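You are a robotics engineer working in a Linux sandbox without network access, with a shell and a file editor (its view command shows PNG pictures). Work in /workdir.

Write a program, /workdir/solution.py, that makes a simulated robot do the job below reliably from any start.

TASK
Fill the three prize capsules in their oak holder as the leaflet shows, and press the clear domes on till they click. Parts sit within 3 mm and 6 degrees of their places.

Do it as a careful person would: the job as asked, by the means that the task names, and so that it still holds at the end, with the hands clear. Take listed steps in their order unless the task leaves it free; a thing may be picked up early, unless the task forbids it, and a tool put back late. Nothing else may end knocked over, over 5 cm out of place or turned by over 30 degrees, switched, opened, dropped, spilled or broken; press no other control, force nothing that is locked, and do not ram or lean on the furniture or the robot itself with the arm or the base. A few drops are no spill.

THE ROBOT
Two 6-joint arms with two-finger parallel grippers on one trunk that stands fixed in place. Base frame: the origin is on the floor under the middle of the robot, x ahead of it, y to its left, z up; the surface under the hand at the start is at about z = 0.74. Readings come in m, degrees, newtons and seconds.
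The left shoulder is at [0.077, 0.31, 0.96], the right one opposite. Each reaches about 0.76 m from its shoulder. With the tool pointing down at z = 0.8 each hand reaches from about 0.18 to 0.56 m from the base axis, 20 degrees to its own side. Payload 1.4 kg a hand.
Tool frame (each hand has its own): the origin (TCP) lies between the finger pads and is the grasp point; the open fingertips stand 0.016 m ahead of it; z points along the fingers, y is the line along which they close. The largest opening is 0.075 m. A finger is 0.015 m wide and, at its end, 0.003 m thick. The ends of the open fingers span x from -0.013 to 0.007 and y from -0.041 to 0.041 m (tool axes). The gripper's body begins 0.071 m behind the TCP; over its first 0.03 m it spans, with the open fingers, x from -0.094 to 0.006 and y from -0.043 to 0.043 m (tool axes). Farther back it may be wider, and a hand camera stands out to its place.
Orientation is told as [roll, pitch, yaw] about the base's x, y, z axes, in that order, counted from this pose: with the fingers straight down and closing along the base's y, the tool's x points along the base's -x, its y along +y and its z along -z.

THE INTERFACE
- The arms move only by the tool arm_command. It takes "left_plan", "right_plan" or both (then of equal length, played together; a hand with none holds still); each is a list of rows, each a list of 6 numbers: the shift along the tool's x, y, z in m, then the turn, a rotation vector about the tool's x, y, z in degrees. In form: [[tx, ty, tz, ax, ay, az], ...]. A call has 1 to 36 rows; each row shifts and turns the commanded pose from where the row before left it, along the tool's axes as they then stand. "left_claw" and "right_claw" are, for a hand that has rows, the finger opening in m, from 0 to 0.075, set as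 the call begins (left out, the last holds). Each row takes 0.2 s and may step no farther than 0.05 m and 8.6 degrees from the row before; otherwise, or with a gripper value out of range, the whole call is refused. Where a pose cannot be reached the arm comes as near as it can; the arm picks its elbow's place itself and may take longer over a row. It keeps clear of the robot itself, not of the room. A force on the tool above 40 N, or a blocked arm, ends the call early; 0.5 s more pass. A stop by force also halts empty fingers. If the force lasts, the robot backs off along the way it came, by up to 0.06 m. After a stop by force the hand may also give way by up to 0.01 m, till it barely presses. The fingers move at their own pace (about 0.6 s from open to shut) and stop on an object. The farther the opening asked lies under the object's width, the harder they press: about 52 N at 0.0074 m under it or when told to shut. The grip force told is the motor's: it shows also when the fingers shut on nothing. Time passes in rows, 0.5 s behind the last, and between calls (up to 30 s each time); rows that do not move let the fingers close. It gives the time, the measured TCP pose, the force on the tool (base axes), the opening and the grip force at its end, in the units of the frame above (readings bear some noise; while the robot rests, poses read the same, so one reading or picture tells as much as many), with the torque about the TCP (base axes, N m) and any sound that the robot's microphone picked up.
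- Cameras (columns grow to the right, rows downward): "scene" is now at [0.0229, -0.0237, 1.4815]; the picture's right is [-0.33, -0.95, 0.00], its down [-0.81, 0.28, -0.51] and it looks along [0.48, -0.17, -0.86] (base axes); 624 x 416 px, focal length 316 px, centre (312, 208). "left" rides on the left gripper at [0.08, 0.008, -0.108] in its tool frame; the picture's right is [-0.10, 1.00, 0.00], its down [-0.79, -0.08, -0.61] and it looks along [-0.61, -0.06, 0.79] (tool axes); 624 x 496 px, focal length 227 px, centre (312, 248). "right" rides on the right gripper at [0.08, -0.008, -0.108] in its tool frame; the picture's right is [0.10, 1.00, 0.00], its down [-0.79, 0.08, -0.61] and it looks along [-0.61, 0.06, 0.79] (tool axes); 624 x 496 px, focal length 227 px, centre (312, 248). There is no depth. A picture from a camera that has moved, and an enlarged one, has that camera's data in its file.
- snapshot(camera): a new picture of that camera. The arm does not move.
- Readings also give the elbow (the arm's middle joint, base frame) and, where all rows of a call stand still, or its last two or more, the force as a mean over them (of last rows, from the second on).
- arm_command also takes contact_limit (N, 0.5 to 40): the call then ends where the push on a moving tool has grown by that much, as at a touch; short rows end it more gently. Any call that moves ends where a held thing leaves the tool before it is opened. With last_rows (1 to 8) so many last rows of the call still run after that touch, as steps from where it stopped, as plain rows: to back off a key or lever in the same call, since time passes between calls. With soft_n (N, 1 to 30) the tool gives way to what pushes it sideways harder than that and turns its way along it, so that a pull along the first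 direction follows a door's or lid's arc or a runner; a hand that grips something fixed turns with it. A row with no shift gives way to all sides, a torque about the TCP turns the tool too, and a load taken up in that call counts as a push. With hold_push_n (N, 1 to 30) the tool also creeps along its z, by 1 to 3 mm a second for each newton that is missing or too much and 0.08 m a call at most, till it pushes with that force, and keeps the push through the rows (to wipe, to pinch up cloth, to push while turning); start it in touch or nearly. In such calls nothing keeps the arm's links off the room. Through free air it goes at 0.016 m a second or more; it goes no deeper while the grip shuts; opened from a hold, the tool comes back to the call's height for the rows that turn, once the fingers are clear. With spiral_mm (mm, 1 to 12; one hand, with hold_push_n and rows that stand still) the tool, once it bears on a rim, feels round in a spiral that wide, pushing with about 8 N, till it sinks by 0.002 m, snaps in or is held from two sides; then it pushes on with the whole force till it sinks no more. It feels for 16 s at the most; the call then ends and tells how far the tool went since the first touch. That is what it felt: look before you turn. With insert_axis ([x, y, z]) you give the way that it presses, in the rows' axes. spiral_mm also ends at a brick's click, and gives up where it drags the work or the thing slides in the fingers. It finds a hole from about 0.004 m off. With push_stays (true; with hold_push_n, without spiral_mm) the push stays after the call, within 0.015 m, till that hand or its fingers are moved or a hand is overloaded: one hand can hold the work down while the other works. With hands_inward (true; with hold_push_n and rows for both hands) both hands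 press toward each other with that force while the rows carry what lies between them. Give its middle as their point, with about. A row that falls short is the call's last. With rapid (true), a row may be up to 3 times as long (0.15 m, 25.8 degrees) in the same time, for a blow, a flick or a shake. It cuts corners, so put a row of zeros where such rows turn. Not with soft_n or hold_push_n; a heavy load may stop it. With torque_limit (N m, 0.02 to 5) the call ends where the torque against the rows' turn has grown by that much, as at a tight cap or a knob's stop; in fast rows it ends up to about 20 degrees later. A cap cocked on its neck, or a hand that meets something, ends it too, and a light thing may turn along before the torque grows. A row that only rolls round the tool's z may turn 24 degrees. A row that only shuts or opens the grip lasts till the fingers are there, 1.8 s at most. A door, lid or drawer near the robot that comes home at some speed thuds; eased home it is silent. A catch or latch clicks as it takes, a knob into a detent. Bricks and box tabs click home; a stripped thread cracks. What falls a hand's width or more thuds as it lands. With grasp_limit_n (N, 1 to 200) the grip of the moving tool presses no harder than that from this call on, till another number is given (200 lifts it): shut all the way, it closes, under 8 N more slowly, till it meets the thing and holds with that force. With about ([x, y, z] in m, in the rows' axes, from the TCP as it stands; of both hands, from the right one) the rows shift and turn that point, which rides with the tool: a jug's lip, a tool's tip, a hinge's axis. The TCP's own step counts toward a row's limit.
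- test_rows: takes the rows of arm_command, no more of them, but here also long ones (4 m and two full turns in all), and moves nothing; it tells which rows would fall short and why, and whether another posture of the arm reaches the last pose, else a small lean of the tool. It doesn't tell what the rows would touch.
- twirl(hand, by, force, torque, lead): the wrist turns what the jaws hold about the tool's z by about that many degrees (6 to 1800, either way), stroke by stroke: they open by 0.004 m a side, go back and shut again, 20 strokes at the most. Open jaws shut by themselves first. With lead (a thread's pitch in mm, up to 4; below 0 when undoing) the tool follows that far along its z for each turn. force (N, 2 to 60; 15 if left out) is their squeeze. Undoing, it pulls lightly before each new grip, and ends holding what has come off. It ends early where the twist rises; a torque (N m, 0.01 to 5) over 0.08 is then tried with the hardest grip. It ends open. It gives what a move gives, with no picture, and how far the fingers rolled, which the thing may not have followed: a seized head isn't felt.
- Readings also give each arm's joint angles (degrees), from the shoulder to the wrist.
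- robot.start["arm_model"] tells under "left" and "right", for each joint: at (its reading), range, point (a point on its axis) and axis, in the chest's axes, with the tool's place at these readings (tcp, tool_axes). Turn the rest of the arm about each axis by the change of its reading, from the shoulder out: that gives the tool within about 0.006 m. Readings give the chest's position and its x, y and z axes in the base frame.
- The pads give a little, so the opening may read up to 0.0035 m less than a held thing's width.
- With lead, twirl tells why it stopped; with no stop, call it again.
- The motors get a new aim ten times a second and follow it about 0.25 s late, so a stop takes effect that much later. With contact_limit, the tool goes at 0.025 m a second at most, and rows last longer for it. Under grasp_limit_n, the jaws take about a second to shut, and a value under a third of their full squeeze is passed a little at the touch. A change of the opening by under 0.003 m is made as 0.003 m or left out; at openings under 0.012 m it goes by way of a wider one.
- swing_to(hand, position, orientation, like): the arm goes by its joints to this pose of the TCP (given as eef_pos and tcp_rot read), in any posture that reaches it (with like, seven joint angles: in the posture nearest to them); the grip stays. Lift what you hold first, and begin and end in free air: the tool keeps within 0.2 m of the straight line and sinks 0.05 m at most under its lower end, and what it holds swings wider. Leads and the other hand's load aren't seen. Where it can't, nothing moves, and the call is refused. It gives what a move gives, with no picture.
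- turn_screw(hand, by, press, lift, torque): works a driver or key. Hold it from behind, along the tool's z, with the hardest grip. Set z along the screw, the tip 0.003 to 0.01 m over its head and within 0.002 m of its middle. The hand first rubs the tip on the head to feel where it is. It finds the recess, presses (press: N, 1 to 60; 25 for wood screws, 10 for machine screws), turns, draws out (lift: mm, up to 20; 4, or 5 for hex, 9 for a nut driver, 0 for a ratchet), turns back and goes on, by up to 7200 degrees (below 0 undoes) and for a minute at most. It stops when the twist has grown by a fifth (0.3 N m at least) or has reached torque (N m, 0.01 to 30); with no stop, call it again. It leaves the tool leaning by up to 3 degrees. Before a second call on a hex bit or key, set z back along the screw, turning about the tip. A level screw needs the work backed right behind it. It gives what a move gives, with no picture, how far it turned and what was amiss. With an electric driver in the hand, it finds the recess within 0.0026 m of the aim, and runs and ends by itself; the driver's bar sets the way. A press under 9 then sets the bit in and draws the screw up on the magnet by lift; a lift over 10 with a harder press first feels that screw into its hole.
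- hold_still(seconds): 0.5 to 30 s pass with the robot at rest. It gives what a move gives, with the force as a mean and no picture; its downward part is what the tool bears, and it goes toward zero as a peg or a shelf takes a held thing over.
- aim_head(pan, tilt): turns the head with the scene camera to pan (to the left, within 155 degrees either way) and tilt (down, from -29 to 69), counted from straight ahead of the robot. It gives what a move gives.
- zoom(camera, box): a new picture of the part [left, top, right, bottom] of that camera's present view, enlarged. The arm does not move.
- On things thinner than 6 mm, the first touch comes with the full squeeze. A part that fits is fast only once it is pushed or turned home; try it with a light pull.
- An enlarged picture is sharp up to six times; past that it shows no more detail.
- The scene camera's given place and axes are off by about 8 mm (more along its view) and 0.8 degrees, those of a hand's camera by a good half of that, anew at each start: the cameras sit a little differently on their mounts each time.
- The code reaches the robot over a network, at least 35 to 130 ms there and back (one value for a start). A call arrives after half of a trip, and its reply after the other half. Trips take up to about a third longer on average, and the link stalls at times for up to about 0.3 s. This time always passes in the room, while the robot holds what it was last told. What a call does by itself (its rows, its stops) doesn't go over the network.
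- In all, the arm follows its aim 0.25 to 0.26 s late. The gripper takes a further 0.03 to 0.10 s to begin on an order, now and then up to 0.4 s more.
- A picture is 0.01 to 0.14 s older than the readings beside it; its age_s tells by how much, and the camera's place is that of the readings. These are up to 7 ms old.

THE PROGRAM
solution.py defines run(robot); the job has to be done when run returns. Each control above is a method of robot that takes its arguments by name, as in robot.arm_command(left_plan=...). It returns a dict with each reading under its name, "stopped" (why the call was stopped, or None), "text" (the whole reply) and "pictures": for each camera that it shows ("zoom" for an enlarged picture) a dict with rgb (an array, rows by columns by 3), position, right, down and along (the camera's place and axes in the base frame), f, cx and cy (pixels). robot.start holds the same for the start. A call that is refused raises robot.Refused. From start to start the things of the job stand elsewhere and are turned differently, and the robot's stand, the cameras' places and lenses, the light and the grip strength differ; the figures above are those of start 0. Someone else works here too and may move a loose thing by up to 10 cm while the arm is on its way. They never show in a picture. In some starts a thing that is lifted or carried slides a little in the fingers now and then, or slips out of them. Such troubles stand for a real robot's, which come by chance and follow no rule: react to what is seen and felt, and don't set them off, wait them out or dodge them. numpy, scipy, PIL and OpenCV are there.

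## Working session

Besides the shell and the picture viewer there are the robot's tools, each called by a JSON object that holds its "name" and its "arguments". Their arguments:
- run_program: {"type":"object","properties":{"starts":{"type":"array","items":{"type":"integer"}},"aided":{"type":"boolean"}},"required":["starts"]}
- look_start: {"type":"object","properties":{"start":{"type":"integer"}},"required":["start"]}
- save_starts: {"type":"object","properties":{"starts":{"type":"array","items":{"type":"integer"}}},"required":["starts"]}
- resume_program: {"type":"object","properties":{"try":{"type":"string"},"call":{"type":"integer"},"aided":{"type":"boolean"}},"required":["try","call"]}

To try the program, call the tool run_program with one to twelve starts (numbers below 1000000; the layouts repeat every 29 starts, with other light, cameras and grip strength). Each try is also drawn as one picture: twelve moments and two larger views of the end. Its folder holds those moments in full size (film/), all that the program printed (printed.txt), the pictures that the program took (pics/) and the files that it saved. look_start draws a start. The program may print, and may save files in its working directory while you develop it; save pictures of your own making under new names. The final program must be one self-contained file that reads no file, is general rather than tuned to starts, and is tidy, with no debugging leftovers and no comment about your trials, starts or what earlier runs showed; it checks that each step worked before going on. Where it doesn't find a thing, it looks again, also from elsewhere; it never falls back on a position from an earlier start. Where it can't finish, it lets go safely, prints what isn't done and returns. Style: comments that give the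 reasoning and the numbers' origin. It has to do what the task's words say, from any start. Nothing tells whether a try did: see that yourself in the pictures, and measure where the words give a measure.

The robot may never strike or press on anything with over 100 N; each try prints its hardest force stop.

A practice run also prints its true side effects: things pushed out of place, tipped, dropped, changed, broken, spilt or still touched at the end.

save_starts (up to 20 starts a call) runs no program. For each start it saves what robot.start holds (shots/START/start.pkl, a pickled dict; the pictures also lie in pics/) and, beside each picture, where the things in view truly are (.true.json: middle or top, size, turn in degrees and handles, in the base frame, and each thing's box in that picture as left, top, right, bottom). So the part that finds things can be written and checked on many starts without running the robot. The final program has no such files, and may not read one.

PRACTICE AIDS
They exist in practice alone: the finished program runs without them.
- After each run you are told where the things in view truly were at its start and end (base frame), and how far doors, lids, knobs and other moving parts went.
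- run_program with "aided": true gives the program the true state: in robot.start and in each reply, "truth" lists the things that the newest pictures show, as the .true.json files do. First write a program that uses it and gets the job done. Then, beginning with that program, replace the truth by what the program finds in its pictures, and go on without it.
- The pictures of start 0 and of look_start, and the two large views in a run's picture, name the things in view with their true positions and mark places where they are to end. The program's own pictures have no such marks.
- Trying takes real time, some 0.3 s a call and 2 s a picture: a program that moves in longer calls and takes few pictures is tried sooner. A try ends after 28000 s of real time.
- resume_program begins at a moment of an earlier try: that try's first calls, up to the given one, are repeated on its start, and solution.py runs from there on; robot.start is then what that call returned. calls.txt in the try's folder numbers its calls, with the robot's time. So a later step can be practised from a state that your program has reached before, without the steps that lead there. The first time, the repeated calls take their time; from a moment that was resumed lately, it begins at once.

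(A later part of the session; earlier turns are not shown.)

```bash
cd /workdir && cat src/e_table.py src/f_plan.py
```

```text
# ---------------------------------------------------------------- the table

Thing = namedtuple("Thing", "shape where")


def over_holder(holder, where, margin=0):
    return np.linalg.norm(np.maximum(np.abs((inverse(holder) @ where)[:2, 3]) - HOLDER_HALF, 0)) <= margin


def seats(holder):
    """The poses of the three cups in their holes, from left to right."""
    return [holder @ pose([0, k * HOLE_PITCH, SEAT]) for k in (1, 0, -1)]


def resting(view, pixel, shape, holder):
    """Where a thing may stand whose middle shows at this pixel: in a hole, else on or off the holder."""
    foot = {level: upright(view.on_level(pixel, TABLE + level + shape.height / 2) - UP * shape.height / 2)
            for level in (0, SEAT, HOLDER_HEIGHT)}
    if shape in CUPS.values() and any(apart(seat, foot[SEAT]) < 12 * MM for seat in seats(holder)):
        return foot[SEAT]
    return foot[HOLDER_HEIGHT if over_holder(holder, foot[HOLDER_HEIGHT]) else 0]


def showing(shape, where):
    """The model that fits a thing at that height: a cup in a hole doesn't show its foot."""
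    in_hole = abs(where[2, 3] - TABLE - SEAT) < HOLE_DEPTH / 2
    return shape.seated if in_hole and shape in CUPS.values() else shape


def coloured_finds(view, shape, holder):
    """The places where a patch of this thing's colour and size has its outline too: (score, pose)."""
    mask = cv2.morphologyEx(np.uint8(view.likeness(shape) > 0.5), cv2.MORPH_CLOSE, np.ones((3, 3)))
    masks, yaws, finds = [mask], (0,), []
    if shape in CHARMS.values():  # oak is nearly orange or yellow, so a patch may run on over the holder
        masks.append(mask * np.uint8(cv2.erode(view.uncovered(placed(HOLDER, holder)), np.ones((3, 3)))))
        yaws = np.arange(0, 360 / shape.folds, 18)
    patches = [np.c_[stats[1:, cv2.CC_STAT_AREA], middles[1:] + 0.5]
               for _, _, stats, middles in map(cv2.connectedComponentsWithStats, masks)]
    for area, *middle in np.unique(np.vstack(patches), axis=0):
        place = resting(view, middle, shape, holder)
        radius = shape.radius * view.scale(place[:3, 3])
        if radius > 3 and 0.12 < area / (np.pi * radius ** 2) < 2 and np.linalg.norm(place[:2, 3]) < 0.9:
            seen = view if place[2, 3] < TABLE + MM else view.behind([])
            finds.append(max((search(seen, showing(shape, place), guess, 8 * MM, 1 * MM)
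                              for guess in variants(place, yaws=yaws)), key=lambda find: find[0]))
    return finds


def round_finds(view):
    """The places on the table where grey edges run like a dome's: (score, pose)."""
    block = 30 * MM  # within so much, the outline's perspective hardly changes
    blocks = np.array([[x, y, TABLE] for x in np.arange(0.18, 0.8, 2 * block) for y in np.arange(-0.6, 0.61, 2 * block)])
    finds = [search(view, DOME, upright(middle), block, 2 * MM) for middle in blocks[view.shows(view.project(blocks), -20)]]
    finds = [search(view, DOME, where, 3 * MM, 1 * MM) for score, where in finds if score > 0.3]
    kept = []
    for score, where in sorted(finds, key=lambda find: -find[0]):
        grey = np.median(sample(view.chroma, view.project(apply(where, DOME.pieces[1]))[None])) < 0.2
        if grey and all(apart(where, other) > 1.5 * DOME.radius for _, other in kept):
            kept.append((score, where))
    return kept


def bare_table(view):
    """Mask of the table top: the largest smooth grey area, with the shadows that lie on it."""
    grey = cv2.GaussianBlur(view.tone.mean(2), (0, 0), 0.7)
    plain = view.chroma < 0.2
    smooth = plain & (np.hypot(*np.gradient(grey)) < 0.22)
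    _, labels, stats, _ = cv2.connectedComponentsWithStats(np.uint8(smooth), connectivity=4)
    table = labels == 1 + stats[1:, cv2.CC_STAT_AREA].argmax()
    usual = cv2.blur(grey * table, (61, 61)) / (cv2.blur(np.float32(table), (61, 61)) + 1e-3)
    shadows = plain & (grey < usual)
    return cv2.morphologyEx(np.uint8(table | shadows), cv2.MORPH_CLOSE, np.ones((7, 7)))


def things_in(view, holder, known, doubted):
    """The known things and those that show besides: cups, charms, domes on the table, the tube.

    doubted are things that a closer look has shown not to be there.
    """
    ground = np.float32(np.maximum(bare_table(view), 1 - view.uncovered(placed(HOLDER, holder))))
    things = list(known)

    def credit(shape, score, where):
        """The leaflets show the same things; the real ones have the table all round them."""
        surround = view.project(apply(where, ring(shape.radius + 12 * MM, shape.height / 2)))
        share = sample(ground, surround[None]).mean()
        taken = things + [thing for thing in doubted if thing.shape is shape]
        free = all(apart(where, other) > max(shape.radius, taker.radius) for taker, other in taken)
        sunk = where[2, 3] < TABLE + MM and over_holder(holder, where, shape.radius / 2)
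        hole = shape in CHARMS.values() and any(apart(where, seat) < HOLE_RADIUS for seat in seats(holder))
        return score * min(1, share / 0.8) * (free and not sunk and not hole)

    hidden = view.behind(view.blockers + placed(HOLDER, holder))
    for shape in (*CUPS.values(), *CHARMS.values()):
        if all(thing.shape is not shape for thing in things):
            finds = [(credit(shape, *find), find[1]) for find in coloured_finds(hidden, shape, holder)]
            score, where = max(finds, key=lambda find: find[0], default=(0, None))
            if score > 0.3:
                things.append(Thing(shape, where))
    hidden = view.behind(hidden.blockers + [piece for thing in things for piece in placed(*thing)])
    for score, where in round_finds(hidden):
        # A dome is lightest in its middle. The tube's collar, 76 mm up, is dark there; so is its shadow.
        middle, rim, beside = (np.median(sample(view.tone, view.project(apply(where, ring(radius * MM, 13 * MM)))[None]))
                               for radius in (4, 17, 34))
        foot = view.on_level(view.project(where[:3, 3] + UP * 12 * MM), TABLE + 76 * MM) - UP * 76 * MM
        tube_score, tube = search(hidden, TUBE, upright(foot), 8 * MM, 1 * MM)
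        if tube_score > 0.55 and rim > middle and not over_holder(holder, tube, 3 * TUBE.radius):
            things.append(Thing(TUBE, tube))
        elif credit(DOME, score, where) > 0.5 and middle > 0.95 * beside:
            things.append(Thing(DOME, where))
    return things


class Room:
    """What stands on the table: the holder, the known things and a height map of all the rest."""

    CELL, CORNER, CELLS = 4 * MM, np.array([0.0, -0.8]), (225, 400)
    LEVELS = np.array([3, 8, 15, 25, 40, 60, 80, 110, 150, 200]) * MM

    def __init__(self, view, holder, things):
        self.holder, self.things = holder, things
        known = placed(HOLDER, holder) + [piece for thing in things for piece in placed(*thing)]
        clutter = (1 - bare_table(view)) * cv2.erode(view.uncovered(known), np.ones((7, 7)))
        clutter = cv2.morphologyEx(clutter, cv2.MORPH_OPEN, np.ones((5, 5)))
        # One picture gives no heights, but nothing floats: a column can only be filled as far up
        # as it is all clutter in the picture.
        cells = self.CORNER + self.CELL * np.stack(np.indices(self.CELLS), -1)
        filled, self.distances = np.ones(self.CELLS, bool), []
        for level in self.LEVELS[:-1]:
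            pixels = view.project(np.dstack([cells, np.full(self.CELLS, TABLE + level)]))
            filled &= (sample(clutter, pixels) > 0.5) & (view.shows(pixels) | bool(self.distances))
            self.distances.append(np.minimum(cv2.distanceTransform(np.uint8(~filled), cv2.DIST_L2, 5), 1e3) * self.CELL)

    def having(self, things):
        room = copy.copy(self)
        room.things = things
        return room

    def without(self, where):
        """The room less what stands right at that place."""
        return self.having([thing for thing in self.things if apart(thing.where, where) > 10 * MM])

    def pieces(self):
        return placed(HOLDER, self.holder) + [piece for thing in self.things for piece in placed(*thing)]

    def clearance(self, points):
        """How far each point is from the nearest thing (below 0: inside one)."""
        def distance(beside, above):
            return np.hypot(np.maximum(beside, 0), np.maximum(above, 0)) + np.minimum(np.maximum(beside, above), 0)

        height = points[..., 2] - TABLE
        beyond = np.abs(apply(inverse(self.holder), points)[..., :2]) - HOLDER_HALF
        nearest = distance(distance(beyond[..., 0], beyond[..., 1]), height - HOLDER_HEIGHT)
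        for shape, where in self.things:
            beside = np.linalg.norm(points[..., :2] - where[:2, 3], axis=-1) - shape.radius
            nearest = np.minimum(nearest, distance(beside, points[..., 2] - where[2, 3] - shape.height))
        cell = np.clip(np.int32((points[..., :2] - self.CORNER) / self.CELL + 0.5), 0, np.array(self.CELLS) - 1)
        for beside, top in zip(self.distances, self.LEVELS[1:]):
            nearest = np.minimum(nearest, distance(beside[cell[..., 0], cell[..., 1]], height - top))
        return nearest


class Head:
    """The head camera. The holder, level on the table, fixes its pose and so the world's frame."""

    def __init__(self, robot):
        self.robot, self.holder = robot, None

    def aim(self, pan, tilt):
        """Turn the head and find the holder from there; gives whether it was found."""
        self.robot.aim_head(pan=pan, tilt=tilt)
        self.robot.hold_still(seconds=0.5)
        wide = self.robot.snapshot(camera="scene")["pictures"]["scene"]
        self.camera, self.lens = given_camera(wide), (wide["f"], np.array([wide["cx"], wide["cy"]]))
        view = View(wide, self.camera)
        guesses = [guess for y in (-0.15, 0.15)
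                   for guess in variants(upright([0.46, y, TABLE]), yaws=range(-40, 41, 4))]
        rough = max((search(view, HOLDER, guess, 0.15, 5 * MM) for guess in guesses), key=lambda f: f[0])[1]
        picture = self.picture(around(HOLDER, rough, 50 * MM))
        self.gains = white_balance(picture)
        found = hunt(View(picture, self.camera), HOLDER, variants(rough, (-16, -8, 0, 8, 16), (-2, 0, 2)),
                     spread(20, 12, 0.8, 3), 12 * MM, 2 * MM)
        if found.support < 0.6:
            return False
        if self.holder is None:
            self.holder = upright([*found.where[:2, 3], TABLE], yaw_of(found.where))
        self.camera = self.holder @ inverse(found.where) @ self.camera
        return True

    def picture(self, points):
        return enlarged(self.robot, "scene", self.camera, *self.lens, points)

    def look(self, points):
        return View(self.picture(points), self.camera, self.gains)

    def panorama(self, near, far):
        """The table from x = near to far, put together from two enlarged pictures."""
        ends = apply(inverse(self.camera), [[near, 0, TABLE], [far, 0, TABLE]])
        top, bottom = np.sort(ends[:, 1] / ends[:, 2])  # as tangents, like the width
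        width = 1.49 * (bottom - top)  # a picture is half again as wide as it is high
        halves = [[[start, top, 1], [start + width, bottom, 1]] for start in (0.01 - width, -0.01)]
        pictures = [self.picture(apply(self.camera, corners)) for corners in halves]
        return View(stitched(pictures), self.camera, white_balance(pictures[0]))


def stitched(pictures):
    """Pictures of one camera, from left to right, as one; each is exposed like its neighbour."""
    first = pictures[0]
    focal, (rows, columns) = first["f"], first["rgb"].shape[:2]
    whole = np.zeros((rows, int(first["cx"] - pictures[-1]["cx"] * focal / pictures[-1]["f"]) + columns - 1, 3), np.float32)
    for picture in pictures:
        scale = focal / picture["f"]
        shift = np.array([first["cx"], first["cy"]]) - scale * np.array([picture["cx"], picture["cy"]]) + (scale - 1) / 2
        tile = cv2.warpAffine(np.float32(picture["rgb"]), np.c_[scale * np.eye(2), shift], whole.shape[1::-1],
                              flags=cv2.INTER_CUBIC, borderMode=cv2.BORDER_REPLICATE)
        left = max(int(shift[0]) + 2, 0) * (picture is not first)
        if left:
            tile *= np.median(whole[:, left:left + 4], (0, 1)) / np.median(tile[:, left:left + 4], (0, 1))
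        whole[:, left:] = tile[:, left:]
    return dict(first, rgb=np.maximum(whole, 0))


# ---------------------------------------------------------------- grasps

# tip: height of the fingertips over the part's foot; touch: of the middle of the gripped wall.
# A cup is gripped by its band, with the tips 4 mm above the holder when it is in its hole.
# The forces hold these parts of a few grams firmly and squash them by about a millimetre.
Grip = namedtuple("Grip", "tip touch spare force")
GRIPS = {DOME: Grip(3 * MM, 8 * MM, 14 * MM, 25),
         **{cup: Grip(13 * MM, 18 * MM, 14 * MM, 25) for cup in CUPS.values()},
         **{charm: Grip(3 * MM, 7 * MM, 14 * MM, 14) for charm in CHARMS.values()}}
LEANS = np.arange(8, 49, 4) * DEG  # a lean lengthens the reach; past 50 degrees the camera nears the table
HOVER = 35 * MM  # this far above its grasp, the hand clears the part and sees it well


def grasp(shape, lean):
    """The tool's pose in the axes of a part that it grips at heading 0.

    The fingers are wedges of 42 degrees; the part's axis goes through the wedge's middle.
    """
    axes, grip = hand_axes(0, lean), GRIPS[shape]
    near, far = np.array([[6, 0, 16.5], [-5, 0, 16.5]]) * MM @ axes.T  # the tip's two corners
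    z = grip.tip - min(near[2], far[2])
    front = far[0] + (grip.touch - z - far[2]) * np.tan(42 * DEG - lean)
    back = near[0] - (grip.touch - z - near[2]) * np.tan(lean)
    return pose([-(front + back) / 2, 0, z], axes)


def width_across(shape, headings):
    """How wide the part is between fingers at these headings (in its own axes)."""
    return np.ptp(shape.points[:, :2] @ np.array([-np.sin(headings), np.cos(headings)]), axis=0)


def hold_at(shape, heading, lean):
    """The tool's pose in the axes of a part that it grips at this heading, midway between its sides."""
    facing = upright([0, 0, 0], heading)
    across = shape.points @ facing[:3, 1]
    return facing @ shifted(grasp(shape, lean), [0, (across.min() + across.max()) / 2, 0])


def hand_points(opening):
    """Points all over the hand, in tool axes, and how much room each needs besides."""
    fingers = [(1 - share) * piece[:4] + share * piece[4:] for side in (1, -1)
               for piece in finger(side, opening)[:3] for share in (0, 0.5)]
    fingers = np.vstack(fingers + [(cut[:2] + cut[2:]) / 2 for cut in fingers])
    body = np.array([[x, y, z] for x in (-94, -45, 6) for y in (-45, 0, 45) for z in (-65, -100)]) * MM
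    stalk, camera = np.array([[[30, 0, -119], [60, 0, -119]], [[89, 9, -119], [89, -9, -119]]]) * MM
    parts = (fingers, body, stalk, camera)
    return np.vstack(parts), np.repeat([0, 6 * MM, 10 * MM, 18 * MM], [len(part) for part in parts])


def hand_clearance(room, tools, opening, load=np.zeros((0, 3))):
    """For each pose, how near the hand and its load (points in tool axes) come to anything."""
    points, needs = hand_points(opening)
    points = np.vstack([points, load]) @ tools[:, :3, :3].transpose(0, 2, 1) + tools[:, None, :3, 3]
    return (room.clearance(points) - np.r_[needs, np.zeros(len(load))]).min(1)


def awkwardness(arm, room, tools, opening):
    """A cost for each of these poses of the hand, which also has to get there from 6 cm above.

    A cost of 1 is what 12 degrees to a joint's stop, or 3 mm to the next thing, is worth.
    """
    ease = arm.ease(np.vstack([tools, tools + pose(UP * 0.06) - np.eye(4)])).reshape(2, -1).min(0)
    clearance = hand_clearance(room, tools, opening) / MM
    cost = (12 * DEG / ease) ** 2 + 9 / np.maximum(clearance, 0.7) ** 2 + 10 * np.maximum(0.7 - clearance, 0)
    # The arm is calibrated round a lean of 20 degrees and a straight wrist.
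    lean, twist = np.arccos(-tools[:, 2, 2].clip(-1, 1)), wrap(heading_of(tools) - arm.chain.azimuth(tools))
    cost += ((lean - 20 * DEG) / (16 * DEG)) ** 2 + (twist / (80 * DEG)) ** 2
    return np.where(ease > 2 * DEG, cost, np.inf)


def holding_costs(arm, room, shape, where, headings, opening):
    """The cost of each lean (rows) and heading (columns) of the hand with the part at this place."""
    tools = np.array([where @ hold_at(shape, heading - yaw_of(where), lean) for lean in LEANS for heading in headings])
    return awkwardness(arm, room.without(where), tools, opening).reshape(len(LEANS), len(headings))


def easiest_pose(arms, room, point, offset, leans, opening):
    """The arm and tool pose that most easily bring the offset (in tool axes) onto the point."""
    axes = [hand_axes(heading * DEG, lean * DEG) for heading in range(-180, 180, 10) for lean in leans]
    tools = np.array([pose(point - rotation @ offset, rotation) for rotation in axes])
    costs = np.array([awkwardness(arm, room, tools, opening) + arm.parked for arm in arms])
    if costs.min() > 40:
        raise Trouble("no hand gets to the cup")
    side, best = np.unravel_index(costs.argmin(), costs.shape)
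    return arms[side], tools[best]


# One way to take a part and put it down: hold is the tool's pose in the part's axes, goal the
# part's pose where it is put.
Plan = namedtuple("Plan", "cost arm hold opening goal")


def plan_with(arm, room, thing, goal):
    """The least awkward way for this arm to take the thing to the goal; the lean stays the same."""
    shape, where = thing
    fan = np.arange(-110, 111, 10) * DEG
    taking, putting = arm.chain.azimuth(where) + fan, arm.chain.azimuth(goal) + fan
    extra = 0
    if shape in CHARMS.values():
        # Flat pads turn a charm till it lies with its narrow way between them.
        ways = np.arange(0, 360, 2) * DEG
        widths = width_across(shape, ways)
        steady = ways[(widths <= np.roll(widths, 1)) & (widths < np.roll(widths, -1))]
        taking = yaw_of(where) + steady
        # What is left of the turn has to be made up by turning the cup.
        extra = np.abs(wrap(putting - steady[:, None] - yaw_of(goal))) / (40 * DEG)
        extra = extra + (width_across(shape, steady)[:, None] - widths.min()) / (3 * MM)
    widths = width_across(shape, taking - yaw_of(where))
    opening = widths.max() + GRIPS[shape].spare
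    costs = (holding_costs(arm, room, shape, where, taking, opening)[:, :, None] + extra
             + holding_costs(arm, room, shape, goal, putting, opening - 4 * MM)[:, None, :])
    lean, take, put = np.unravel_index(costs.argmin(), costs.shape)
    heading = taking[take] - yaw_of(where)
    return Plan(costs.min(), arm, hold_at(shape, heading, LEANS[lean]),
                widths[take] + GRIPS[shape].spare, upright(goal[:3, 3], putting[put] - heading))


def best_plan(arms, room, thing, goal):
    return min((plan_with(arm, room, thing, goal) for arm in arms), key=lambda plan: plan.cost)


def turning_plan(arms, room, thing, angle):
    """The least awkward way to turn a cup where it stands, and by how much of the angle."""
    angle = np.clip(angle, -75 * DEG, 75 * DEG)
    opening, plans = 2 * thing.shape.radius + GRIPS[thing.shape].spare - 4 * MM, []
    for arm in arms:
        fan = arm.chain.azimuth(thing.where) + np.arange(-80, 81, 10) * DEG - angle / 2
        costs = np.max([holding_costs(arm, room, *thing, fan + angle * share, opening) for share in (0, 0.5, 1)], 0)
        lean, first = np.unravel_index(costs.argmin(), costs.shape)
        hold = hold_at(thing.shape, fan[first] - yaw_of(thing.where), LEANS[lean])
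        plans.append(Plan(costs.min(), arm, hold, opening, thing.where))
    plan = min(plans, key=lambda plan: plan.cost)
    return (plan, angle) if plan.cost < 6 or abs(angle) < 20 * DEG else turning_plan(arms, room, thing, 0.6 * angle)


def free_spot(arms, room):
    """A place on the table with room all round, which these arms reach well."""
    spots = np.array([[x, y, TABLE] for x in np.arange(0.26, 0.46, 0.01) for y in np.arange(-0.4, 0.41, 0.01)])
    bases = np.array([arm.chain.points[0, :2] for arm in arms])
    stretch = np.abs(np.linalg.norm(spots[:, None, :2] - bases, axis=2) - 0.42).max(1)
    return upright(spots[(np.minimum(room.clearance(spots), 0.07) - 0.3 * stretch).argmax()], yaw_of(room.holder))


def travel(arm, room, tool, opening, load=np.zeros((0, 3))):
    """Up and back as far as need be, across, and on to the pose.

    On the move the arm is up to a centimetre off its path; twice that is kept clear.
    """
    here, options = arm.tool, []
    for radius, height in product((1, 0.55, 0.45), np.arange(min(here[2, 3], tool[2, 3]), TABLE + 0.25, 0.01)):
        corners = np.array([here, arm.tucked(here, height, radius), arm.tucked(tool, height, radius), tool])
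        joints, reached = arm.joints_for(corners)
        legs = [arm.tools_at(np.linspace(*leg), arm.errors) for leg in zip(joints, joints[1:], (5, 25, 5))]
        way = np.vstack(legs)
        needed = np.minimum(np.min([[apart(end, step) for step in way] for end in (here, tool)], 0) / 3, 20 * MM)
        lacking = np.r_[needed - hand_clearance(room, way, opening, load), height - 15 * MM - legs[1][:, 2, 3]]
        options.append((np.maximum(lacking, 0).sum() + (not reached.all()), corners))
        if options[-1][0] == 0:
            break
    _, leaving, arriving, _ = min(options, key=lambda option: option[0])[1]
    if np.abs(leaving - here).max() > 2 * MM:
        arm.line(leaving)
    arm.sweep(arriving, **({"pace": 25 * MM} if len(load) else {"claw": opening}))
    if np.abs(arriving - tool).max() > 2 * MM:
        arm.line(tool)
```

```bash
cd /workdir && cat dev/ex15.py dev/log.py dev/show.py dev/p.sh dev/build.sh; ls runs | tail -8; ls runs/048_start30
```

```text
# forced slips: each part is let go once, somewhere on its way
_rng = np.random.default_rng(); _slipped = {}; _bring = Job.bring; _sweep = Arm.sweep
def bring(j, shape, plan, rise=HOVER):
    key = shape.name + str(len([t for t in j.fitted if t.shape is DOME]))
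    if key not in _slipped and any(k in shape.name for k in KINDS):
        _slipped[key] = 1; STATE['slip'] = shape
    return _bring(j, shape, plan, rise)
def sweep(arm, tool, pace=35 * MM, **o):
    shape = STATE.pop('slip', None)
    if shape is None: return _sweep(arm, tool, pace, **o)
    poses = arm.route(arm.joints, arm.reach([tool])[0], pace); n = _rng.integers(1, len(poses))
    arm.send(poses[:n + 1]); at = arm.tool[:3, 3]; arm.open(arm.width + 6 * MM); arm.rest()
    T = arm.robot.snapshot(camera='scene')['truth'] + arm.robot.snapshot(camera=arm.side)['truth']
    T = [t for t in T if shape.name.split()[-1] in t['name']]
    t = min(T, key=lambda t: np.linalg.norm(np.array(t['centre'][:2]) - at[:2])) if T else None
    print('SLIP', shape.name, 'from', at / MM, '->', t and (t['centre'], t['tilt']))
    raise Trouble('forced slip')
Job.bring, Arm.sweep = bring, sweep
KINDS = ('cup', 'star', 'heart', 'flower', 'dome')


# ======================= DEV LOGGING (not in the final program)
import pickle, time, inspect
U = np.array([MM] * 3 + [DEG] * 3)
np.set_printoptions(linewidth=200, suppress=True, precision=1)
LOG = []; STATE = {}
import builtins
_LOGF = open('log.txt', 'w', buffering=1)
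def print(*a, **k):
    builtins.print(*a, file=_LOGF, **k)
    if str(a[0]).startswith(('Done', 'Not done', 'END')): builtins.print(*a, **k)
_view_init = View.__init__
def _vi(self, picture, camera, gains=(1, 1, 1)):
    _view_init(self, picture, camera, gains); self.picture, self.gains = picture, gains
View.__init__ = _vi
def _name(shape):
    for k, v in CUPS.items():
        if shape is v: return "CUPS['%s']" % k
        if shape is v.seated: return "CUPS['%s'].seated" % k
    for k, v in CHARMS.items():
        if shape is v: return "CHARMS['%s']" % k
    return {id(DOME): 'DOME', id(DOME.lifted): 'DOME.lifted', id(HOLDER): 'HOLDER'}.get(id(shape), shape.name)
_hunt = hunt
def hunt(view, shape, guesses, sigma, reach, step, keep=4):
    f = _hunt(view, shape, guesses, sigma, reach, step, keep)
    who = '/'.join(fr.function for fr in inspect.stack(0)[1:4][::-1]); mid = guesses[len(guesses) // 2]
    print('   [%d] %s %s sup %.2f vis %.2f off' % (len(LOG), who, shape.name, f.support, f.visible), gap(mid, f.where) / U, 'at', f.where[:3, 3] / MM, 'yaw %.1f' % (yaw_of(f.where) / DEG))
    pic = dict(view.picture); pic['rgb'] = cv2.imencode('.png', np.uint8(pic['rgb']))[1]
    LOG.append(dict(who=who, shape=_name(shape), pic=pic, camera=view.camera, gains=view.gains, blockers=view.blockers, guesses=guesses, sigma=sigma, reach=reach, step=step, keep=keep, fit=tuple(f), truth=STATE.get('truth'), call=STATE['calls']))
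    return f
_loop_signs = loop_signs
def loop_signs(*a):
    s = _loop_signs(*a); print('   loop', np.round(s * 100)); return s
class Spy:
    def __init__(self, robot): self.r = robot; self.Refused = robot.Refused; self.start = robot.start; STATE['calls'] = 0
    def __getattr__(self, name):
        def call(**k):
            r = getattr(self.r, name)(**k); STATE['calls'] += 1; STATE['t'] = r.get('t', STATE.get('t'))
            if r.get('truth'): STATE['truth'] = r['truth']
            extra = [l for l in r.get('text', '').split('\n') if l.startswith(('heard', 'stopped'))]
            if r.get('stopped') or extra: print('   !! call', STATE['calls'], name, r.get('stopped'), extra)
            return r
        return call
def _trace(owner, name, show=lambda *a, **k: '', after=lambda r, *a, **k: ''):
    f = getattr(owner, name) if owner else globals()[name]
    def g(*a, **k):
        text = show(*a, **k)
        if text: print('%s %s  (call %d, t %.0f, cpu %.0f)' % (name, text, STATE['calls'], STATE.get('t') or 0, time.process_time()))
        n = STATE['calls']; r = f(*a, **k); STATE['n'] = STATE['calls'] - n
        text = after(r, *a, **k)
        if text: print('  ', name, '->', text)
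        return r
    setattr(owner, name, g) if owner else globals().__setitem__(name, g)
def _plan(p): return '%s cost %.1f lean %.0f goal %s yaw %.0f' % (p.arm.side, p.cost, np.degrees(np.arccos(-p.hold[2, 2])), p.goal[:2, 3] / MM, yaw_of(p.goal) / DEG)
def _truth(shape, where):
    T = [t for t in STATE.get('truth') or [] if shape.name.split()[-1] in t['name']]
    if not T: return ''
    t = min(T, key=lambda t: np.linalg.norm(np.array(t['centre'][:2]) - where[:2, 3])); return 'TRUTH %s yaw %.0f tilt %s' % (t['centre'], t['yaw'] + 90, t['tilt'])
_trace(Job, 'achieve', lambda j, s, a: '== ' + s.__name__ + ' ' + ' '.join(getattr(x, 'name', '') for x in a))
_trace(Job, 'carry', lambda j, t, p, put: '%s at %s %s %s' % (t.shape.name, t.where[:3, 3] / MM, put.__name__, _plan(p)))
_trace(Job, 'turn_cup', lambda j, s, a: '%.1f' % (a / DEG))
_trace(Job, 'survey', after=lambda r, j, *a: ' '.join('%s(%d,%d)' % (t.shape.name.split()[0], *(t.where[:2, 3] / MM)) for t in j.room.things[len(j.fitted):]))
_charm_in = charm_in
def charm_in(view, c, cup, yaws):
    r = _charm_in(view, c, cup, yaws); s = cup.where; pic = dict(view.picture); pic['rgb'] = cv2.imencode('.png', np.uint8(pic['rgb']))[1]
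    print('   [%d] charm_in %s: rel cup %s yaw %.1f ' % (len(LOG), 'head' if view.camera[2, 3] > 1.2 else 'hand', gap(s, r)[:2] / MM, wrap(yaw_of(r) - yaw_of(s)) / DEG) + _truth(c, s) + ' cup ' + _truth(CUPS['pink'], s)[6:29])
    LOG.append(dict(who='x/charm_in', shape=_name(c), pic=pic, camera=view.camera, gains=view.gains, blockers=[], cup=s, fit=(r, 0, 0, 0), truth=STATE.get('truth'), call=STATE['calls']))
    return r
_trace(Job, 'slide', lambda j, c, way, mark: '%s %s' % (way[:2] / MM, mark.shape.name))
_trace(Job, 'filled', after=lambda r, j, c, s: str(r))
_trace(Job, 'still_home', after=lambda r, j, c, s: str(r))
_trace(Job, 'covered', after=lambda r, j, s: '%s ' % r + _truth(DOME, s))
_trace(Job, 'line_up', after=lambda r, j, sh, p, *a: 'goal moved %s' % (gap(p.goal, r[1])[:3] / MM))
_trace(Job, 'in_place', after=lambda r, j, c, s: '%s ' % r + _truth(c, s) + ' cup ' + _truth(CUPS['pink'], s))
_trace(Job, 'close_up', after=lambda r, j, t: r.shape in CHARMS.values() and 'yaw %.1f ' % (yaw_of(r.where) / DEG) + _truth(*r))
_trace(Arm, 'settle', after=lambda r, a, t, *x: '%s n %d miss %s F %s' % (r, STATE['n'], gap(a.tool, t) / U, a.reply[a.side + '_force']))
_trace(Arm, 'close', after=lambda r, a, f: 'width %.1f' % (a.width / MM))
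_trace(Arm, 'press', after=lambda r, a, *x: 'n %d clicked %d' % (STATE['n'], a.clicked))
_survey = Job.survey
def survey(j, *a):
    _survey(j, *a)
    if len(STATE.setdefault('rooms', [])) < 1 or STATE.get('keep'): STATE['rooms'].append(0); pickle.dump((j.room.holder, j.room.distances, [(_name(s), w) for s, w in j.room.things]), open('room.pkl', 'wb'))
Job.survey = survey
_run = run
def run(robot):
    try: _run(Spy(robot))
    finally:
        print('END calls', STATE['calls'], 't', STATE.get('t'), 'cpu %.0f' % time.process_time()); pickle.dump(LOG, open('log.pkl', 'wb'))

import traceback
_let_go = Job.let_go
def let_go(j):
    tb = traceback.format_exc()
    if 'Trouble' not in tb.strip().split('\n')[-1]: print('EXC', tb); builtins.print('EXC', tb[-400:])
    _let_go(j)
Job.let_go = let_go
# usage: show.py run idx... [-c cols] [-k scale] [-r (raw too)]
exec(open('/workdir/dev/util.py').read())
a=sys.argv[1:]; opt=lambda f,d:(type(d)(a.pop(a.index(f)+1)),a.remove(f))[0] if f in a else d
cols=opt('-c',3);k=opt('-k',0.8);raw=opt('-r',0); crop=opt('-p',0)
ims=[];lab=[];cache={}
for x in a:
    if '_' in x: run=x; L=load_log(run); continue
    e=L[int(x)]; v,sh,f=entry(e); cr=(f.where[:3,3]+UP*sh.height/2,crop) if crop else None
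    if raw: ims.append(overlay(v,[],k,cr)); lab.append('')
    ims.append(overlay(v,[(sh,f.where)],k,cr)); lab.append(f"{run[:3]} {x} {e['who'].split('/')[-2:]} {f.support:.2f}")
sheet(ims,cols,labels=lab)
#!/bin/bash
# compact log: p.sh run [from-pattern] 
sed -n "/${2:-fit_cup}/,/${3:-ZZZZ}/p" /workdir/runs/$1/log.txt | grep -v "settle -> True\|survey ->\|close -> \|g/in_place/sight" | sed -E 's/\] [a-z_<>]+\/([a-z_<>]+\/[a-z_]+)/] \1/; s/ +/ /g; s/\(call ([0-9]+), t [0-9]+, cpu [0-9]+\)/#\1/' | cut -c1-150
#!/bin/bash
# usage: dev/build.sh [extra files]
cd /workdir; cat src/[a-z]_*.py "$@" > solution.py; python3 -c "import ast;ast.parse(open('solution.py').read())"
044_start27
044_start28
045_start24
046_start24
047_start24
048_start29
048_start30
048_start31
calls.txt
film
film.png
log.pkl
log.txt
pics
printed.txt
room.pkl
solution.py
```

```bash
cd /workdir && cut -c1-200 runs/048_start30/log.txt | sed -n '/== fit_cup/,$p' | grep -v "settle -> True" | head -50; ls runs/048_start30/film; ls runs/048_start30/pics | tail -3
```

```text
achieve == fit_cup pink cup   (call 53, t 98, cpu 18)
   [16] g/in_place/sight pink cup sup 0.25 vis 1.00 off [-6.5 -2.3  0.3  0.1 -0.1  0. ] at [448.1 141.8 751.3] yaw -1.2
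   in_place -> False TRUTH [0.422, 0.224, 0.754] yaw 126 tilt 0 cup TRUTH [0.422, 0.224, 0.754] yaw 126 tilt 0
   survey -> pink(272,217) blue(570,401) green(417,223) star(589,279) heart(374,-133) flower(472,360) dome(331,67) dome(549,-275) dome(528,-84) tube(506,443)
carry pink cup at [272.9 217.3 740. ] put_cup right cost 2.5 lean 32 goal [454.6 144.1] yaw -19  (call 56, t 98, cpu 20)
   [17] reach_for/hover/sight pink cup sup 0.85 vis 1.00 off [-2.2  2.3 -0.6 -0.5  0.2 -0. ] at [270.8 219.6 739.4] yaw -0.0
   close -> width 42.5
SLIP pink cup from [409.7 166.3 826.2] -> ([0.422, 0.224, 0.754], 0)
Trying again: forced slip
   [18] g/in_place/sight pink cup sup 0.26 vis 1.00 off [-6.5 -2.3  0.3 -0.1 -0.1  0. ] at [448.1 141.8 751.3] yaw -1.2
   in_place -> False TRUTH [0.422, 0.224, 0.754] yaw 126 tilt 0 cup TRUTH [0.422, 0.224, 0.754] yaw 126 tilt 0
   survey -> pink(325,170) blue(570,401) green(417,223) star(589,278) heart(374,-133) flower(473,360) dome(331,67) dome(549,-275) dome(528,-84) tube(506,443)
carry pink cup at [325.9 170.7 740. ] put_cup left cost 1.5 lean 16 goal [454.6 144.1] yaw 4  (call 79, t 154, cpu 23)
   [19] reach_for/hover/sight pink cup sup 0.50 vis 1.00 off [ 8.5 -1.  -5.4  0.6  1.1  0. ] at [334.3 169.8 734.6] yaw 0.0
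   close -> width 42.5
   [20] bring/held/in_hand pink cup sup 0.48 vis 0.95 off [-3.3 -0.1 -1.4 -0.   0.9  0. ] at [-3.3 -0.1 -1.4] yaw 25.9
   [21] bring/held/in_hand pink cup sup 0.38 vis 0.95 off [-2.   0.   6.1 -0.6 -3.9 -0. ] at [-2.   0.   6.1] yaw 26.7
   [22] bring/held/in_hand pink cup sup 0.41 vis 0.92 off [ 3.6 -1.3 -5.  -0.6 -0.9  0. ] at [ 3.6 -1.3 -5. ] yaw 26.1
   [23] carry/put_cup/see_holder holder sup 0.83 vis 0.88 off [ 1.   1.  -0.5 -0.  -0.   0.2] at [454.   70.2 739.5] yaw -1.0
   [24] carry/put_cup/in_hand pink cup sup 0.43 vis 0.91 off [ 1.2 -0.1  2.9  0.3  0.8 -0. ] at [ 1.2 -0.1  2.9] yaw 25.9
   [25] carry/put_cup/in_hand pink cup sup 0.32 vis 0.92 off [ 4.8 -0.2 -5.1  0.2  1.4  0. ] at [ 4.8 -0.2 -5.1] yaw 26.1
   [26] carry/put_cup/in_hand pink cup sup 0.39 vis 0.93 off [ 4.5 -1.  -6.6 -0.1  0.1 -0. ] at [ 4.5 -1.  -6.6] yaw 26.2
   [27] bring/held/in_hand pink cup sup 0.41 vis 0.91 off [ 1.4 -0.1  2.8  0.4  0.6  0. ] at [ 1.4 -0.1  2.8] yaw 25.9
   [28] bring/held/in_hand pink cup sup 0.40 vis 0.95 off [-2.4  0.5  6.5  0.  -3.8 -0. ] at [-2.4  0.5  6.5] yaw 26.6
   [29] bring/held/in_hand pink cup sup 0.41 vis 0.91 off [ 2.5 -0.6 -1.1 -0.  -5.3 -0. ] at [ 2.5 -0.6 -1.1] yaw 26.0
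Trying again: the pink cup isn't in the hand as it should be
   [30] g/in_place/sight pink cup sup 0.27 vis 1.00 off [-6.3 -2.3  0.3 -0.1 -0.2 -0. ] at [448.2 141.8 751.3] yaw -1.2
   in_place -> False TRUTH [0.422, 0.224, 0.754] yaw 126 tilt 0 cup TRUTH [0.422, 0.224, 0.754] yaw 126 tilt 0
   survey -> pink(314,-21) blue(570,401) green(417,223) star(589,279) heart(374,-133) flower(473,360) dome(331,66) dome(549,-275) dome(528,-84) tube(506,443)
carry pink cup at [314.2 -21.8 740. ] put_cup left cost 0.9 lean 20 goal [454.6 144.1] yaw 30  (call 111, t 216, cpu 30)
   [31] reach_for/hover/sight pink cup sup 0.47 vis 1.00 off [ 5.8 -6.5 -3.9  1.   0.1  0. ] at [320.  -28.3 736.1] yaw 0.0
Trying again: the pink cup isn't where the head saw it
   [32] g/in_place/sight pink cup sup 0.25 vis 1.00 off [-6.4 -2.6  0.3 -0.1 -0.2  0. ] at [448.2 141.5 751.3] yaw -1.2
   in_place -> False TRUTH [0.422, 0.224, 0.754] yaw 126 tilt 0 cup TRUTH [0.422, 0.224, 0.754] yaw 126 tilt 0
   survey -> pink(314,-21) blue(570,401) green(417,224) star(589,279) heart(373,-133) flower(473,360) dome(549,-275) dome(331,66) dome(528,-84) tube(506,443)
carry pink cup at [314.3 -21.7 740. ] put_cup left cost 0.9 lean 20 goal [454.6 144.1] yaw 30  (call 119, t 238, cpu 32)
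   [33] reach_for/hover/sight pink cup sup 0.37 vis 1.00 off [ 2.  -2.7  0.1  0.   0.1 -0. ] at [316.3 -24.4 740.1] yaw -0.0
Trying again: the pink cup isn't where the head saw it
   [34] g/in_place/sight pink cup sup 0.30 vis 1.00 off [-3.9 -1.4 -0.   0.  -0.   0. ] at [450.6 142.7 751. ] yaw -1.2
   in_place -> False TRUTH [0.422, 0.224, 0.754] yaw 126 tilt 0 cup TRUTH [0.422, 0.224, 0.754] yaw 126 tilt 0
   survey -> blue(570,401) green(417,223) star(589,279) heart(374,-133) flower(473,359) dome(549,-275) dome(330,66) dome(528,-84) dome(320,-22) tube(506,443)
   survey -> blue(571,401) green(417,223) star(590,278) heart(373,-134) flower(474,360) dome(331,67) tube(505,443) dome(550,-275) dome(529,-85) dome(320,-22)
Trying again: no pink cup shows
   [35] g/in_place/sight pink cup sup 0.25 vis 1.00 off [-6.1 -2.1  0.3  0.1 -0.3  0. ] at [448.4 142.  751.3] yaw -1.2
   in_place -> False TRUTH [0.422, 0.224, 0.754] yaw 126 tilt 0 cup TRUTH [0.422, 0.224, 0.754] yaw 126 tilt 0
   survey -> blue(570,401) green(417,224) star(589,279) heart(373,-133) flower(473,360) dome(549,-275) dome(330,66) dome(528,-84) dome(320,-22) tube(506,443)
   survey -> blue(571,401) green(417,223) star(590,278) heart(373,-134) flower(473,360) dome(332,67) tube(505,443) dome(529,-85) dome(550,-274) dome(320,-22)
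Trying again: no pink cup shows
   [36] g/in_place/sight pink cup sup 0.29 vis 1.00 off [-3.9 -3.1 -0.  -0.1 -0.   0. ] at [450.7 141.  751. ] yaw -1.2
   in_place -> False TRUTH [0.422, 0.224, 0.754] yaw 126 tilt 0 cup TRUTH [0.422, 0.224, 0.754] yaw 126 tilt 0
00_0s.png
01_32s.png
02_58s.png
03_98s.png
04_129s.png
05_162s.png
06_204s.png
07_262s.png
08_332s.png
09_443s.png
10_567s.png
11_698s.png
331_zoom.png
334_zoom.json
334_zoom.png
```

View /workdir/runs/048_start30/film.png

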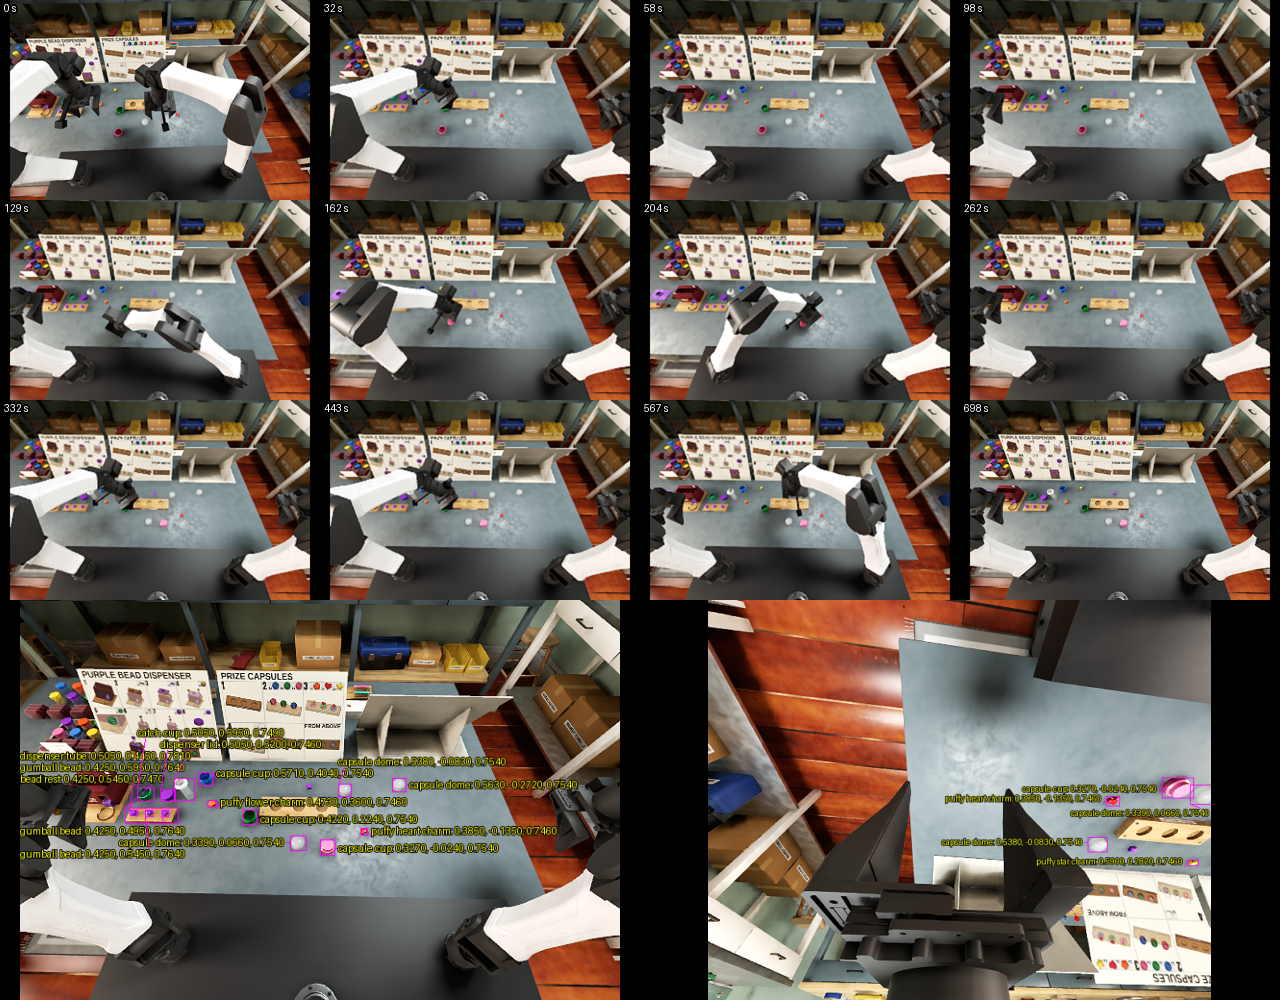

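```bash
cd /workdir && export OMP_NUM_THREADS=1 OPENBLAS_NUM_THREADS=1 && python3 dev/show.py 048_start30 17 19 20 31 -c 4 -k 0.5 -r 1; cat dev/util.py | head -60
```

```text
import sys,glob,pickle,json,time
from PIL import Image
for _f in sorted(glob.glob('/workdir/src/[a-z]_*.py')): exec(compile(open(_f).read(),_f,'exec'))
np.set_printoptions(linewidth=200,suppress=True,precision=2)
def overlay(view,items,k=1,crop=None):
    im=cv2.resize(np.clip(255*(view.rgb/255)**.75,0,255).astype(np.uint8),None,fx=k,fy=k,interpolation=cv2.INTER_CUBIC)
    for it in items:
        shape,where=it[:2]; pts=visible_edges(view.behind(it[2]) if len(it)>2 and len(it[2]) else view,shape,where,count=70)[0]
        P=apply(where,pts)
        if hasattr(shape,'loop'): P=np.vstack([P,apply(where,shape.loop+ring(2*MM,0,0,8))])
        for u in view.project(P): cv2.circle(im,(int((u[0]*k-.5)*16),int((u[1]*k-.5)*16)),14,(0,255,255) if len(it)<4 else it[3],-1,cv2.LINE_AA,4)
    if crop is not None:
        c=view.project(crop[0])*k; im=cv2.getRectSubPix(im,(crop[1],crop[1]),(float(c[0]),float(c[1])))
    return im
def sheet(ims,cols,name='/workdir/tmp/m.png',labels=None):
    h=max(i.shape[0] for i in ims);w=max(i.shape[1] for i in ims); W=np.zeros((h*((len(ims)+cols-1)//cols),w*cols,3),np.uint8)
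    for i,m in enumerate(ims):
        m=m.copy()
        if labels: cv2.putText(m,str(labels[i]),(3,13),0,.45,(255,255,0),1,cv2.LINE_AA)
        W[h*(i//cols):h*(i//cols)+m.shape[0],w*(i%cols):w*(i%cols)+m.shape[1]]=m
    Image.fromarray(W).save(name)
def grey_gains(rgb):
    m=np.median(rgb.reshape(-1,3),0); return m.mean()/m
from scipy.spatial import cKDTree
U=np.array([MM]*3+[DEG]*3)
def refine(build,x,sx,obs,rounds=5,reach=2.5,verbose=True):
    """obs: list of [view,pose,blockers,prior pose,sigma]; joint shape fit, poses marginalised"""
    x=np.array(x,float);x0=x.copy();sx=np.array(sx,float)
    for it in range(rounds):
        sh=build(x); Hs=np.diag(sx**-2.);g=(x0-x)/sx**2; sup=[];rms=[]
        alts=[build(x+.05*np.eye(len(x))[i]*np.minimum(sx,1)) for i in range(len(x))]
        for o in obs:
            v,w,bl,pr,sg=o; v=v.behind(bl); f=fit(v,sh,pr,sg,.0008,start=w); o[1]=w=f.where; sup.append(f.support)
            pts,n,_,_=visible_edges(v,sh,w); W=apply(w,pts); u=v.project(W); rc=max(reach,.0005*v.scale(w[:3,3]))
            off,sl=slopes(v.tone,u,n,rc); m,stv=peaks(off,np.linalg.norm(sl,axis=2),rc)
            wt=(stv>.12)/(1+(m/(.3*rc))**2)**2/(.5*rc)**2; rms.append(np.sqrt((wt*m*m).sum()/wt.sum()))
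            Jp=np.array([((v.project(apply(nudged(w,1e-5*e),pts))-u)*n).sum(1)/1e-5 for e in np.eye(6)]).T
            def dist(s2):
                p2,n2,_=edges_of(v,s2,w,900); u2=v.project(apply(w,p2)); d,i=cKDTree(np.c_[u2,3*n2]).query(np.c_[u,3*n]); return np.clip(((u2[i]-u)*n2[i]).sum(1),-1.5,1.5)*(d<2)
            d0=dist(sh); Jx=np.array([(dist(a)-d0)/(.05*min(sx[i],1)) for i,a in enumerate(alts)]).T
            A=Jp.T@(Jp*wt[:,None])+np.diag(sg**-2.); B=Jp.T@(Jx*wt[:,None]); b=Jp.T@(wt*m)+gap(w,pr)/sg**2
            Hs+=Jx.T@(Jx*wt[:,None])-B.T@np.linalg.solve(A,B); g+=Jx.T@(wt*m)-B.T@np.linalg.solve(A,b)
        x=x+np.linalg.solve(Hs,g)
        if verbose: print(it,x,'sup',np.mean(sup).round(3),'rms',np.mean(rms).round(3))
    print('sd',np.sqrt(np.diag(np.linalg.inv(Hs))), 'sups',np.round(sup,2))
    return x

def plot(series,title='',w=300,h=220):
    im=np.full((h,w,3),255,np.uint8); X=np.concatenate([s[0] for s in series]);Y=np.concatenate([s[1] for s in series])
    x0,x1,y0,y1=X.min(),X.max()+1e-9,Y.min(),Y.max()+1e-9
    cols=[(0,0,200),(200,0,0),(0,140,0),(0,0,0),(200,120,0)]
    for s,c in zip(series,cols):
        P=np.c_[10+(np.array(s[0])-x0)/(x1-x0)*(w-20),h-20-(np.array(s[1])-y0)/(y1-y0)*(h-45)]
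        if len(s)<3: cv2.polylines(im,[np.int32(P*16)],False,c,1,cv2.LINE_AA,4)
        for p in P: cv2.circle(im,(int(p[0]),int(p[1])),2,c,-1)
    cv2.putText(im,f'{title}',(3,12),0,.4,(0,0,0),1,cv2.LINE_AA); cv2.putText(im,f'x {x0:.2f}..{x1:.2f} y {y0:.2f}..{y1:.2f}',(3,h-4),0,.4,(0,0,0),1,cv2.LINE_AA)
    return im

def load_log(run):
    return pickle.load(open(f'/workdir/runs/{run}/log.pkl','rb'))
```

View /workdir/tmp/m.png

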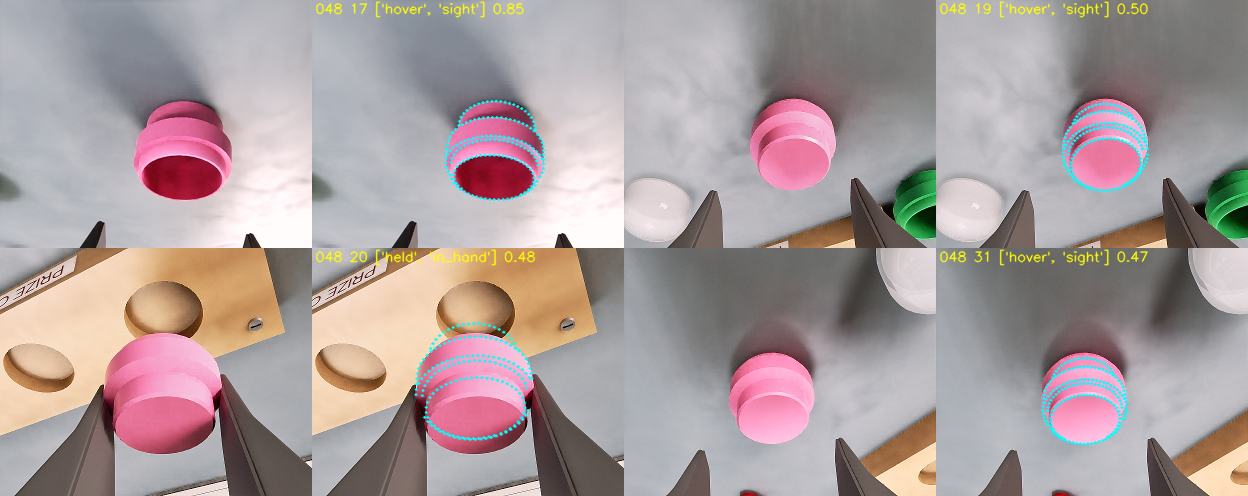

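```bash
cd /workdir && for f in runs/0[0-4]*/log.txt; do if grep -qE "!! call.*(left the|held|thud)|isn't in the hand|mm apart" $f; then echo "== $f"; grep -nE "^carry|!! call.*(left the|held|thud)|isn't in the hand|mm apart" $f | grep -B1 -E "!! call|isn't in|mm apart" | cut -c1-170 | head -8; fi; done 2>/dev/null | head -90
```

```text
== runs/030_start23/log.txt
51:carry green cup at [369.9 255.8 740. ] put_cup left cost 0.8 lean 20 goal [487.6  75.6] yaw -20  (call 83, t 156, cpu 43)
60:   !! call 99 arm_command stopped in row 6 (left hand): the held thing left the tool; the commanded pose is now the measured one ['stopped in row 6 (left hand): the he
== runs/044_start24/log.txt
51:carry green cup at [395.7  50.9 740. ] put_cup left cost 1.0 lean 20 goal [468.9 131.4] yaw 4  (call 87, t 157, cpu 28)
56:   !! call 98 arm_command stopped in row 10 (left hand): the held thing left the tool; the commanded pose is now the measured one ['stopped in row 10 (left hand): the 
== runs/048_start29/log.txt
75:carry green cup at [479.9 166.  740. ] put_cup left cost 1.3 lean 24 goal [512.6 -37.5] yaw -19  (call 141, t 251, cpu 31)
80:   !! call 153 arm_command stopped in row 4 (left hand): the held thing left the tool; the commanded pose is now the measured one ['stopped in row 4 (left hand): the h
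85:carry green cup at [491.4 158.6 740. ] put_cup left cost 1.2 lean 24 goal [512.6 -37.5] yaw -19  (call 159, t 287, cpu 34)
98:   !! call 178 arm_command stopped in row 5 (left hand): the held thing left the tool; the commanded pose is now the measured one ['stopped in row 5 (left hand): the h
== runs/048_start30/log.txt
44:carry pink cup at [325.9 170.7 740. ] put_cup left cost 1.5 lean 16 goal [454.6 144.1] yaw 4  (call 79, t 154, cpu 23)
61:Trying again: the pink cup isn't in the hand as it should be
```

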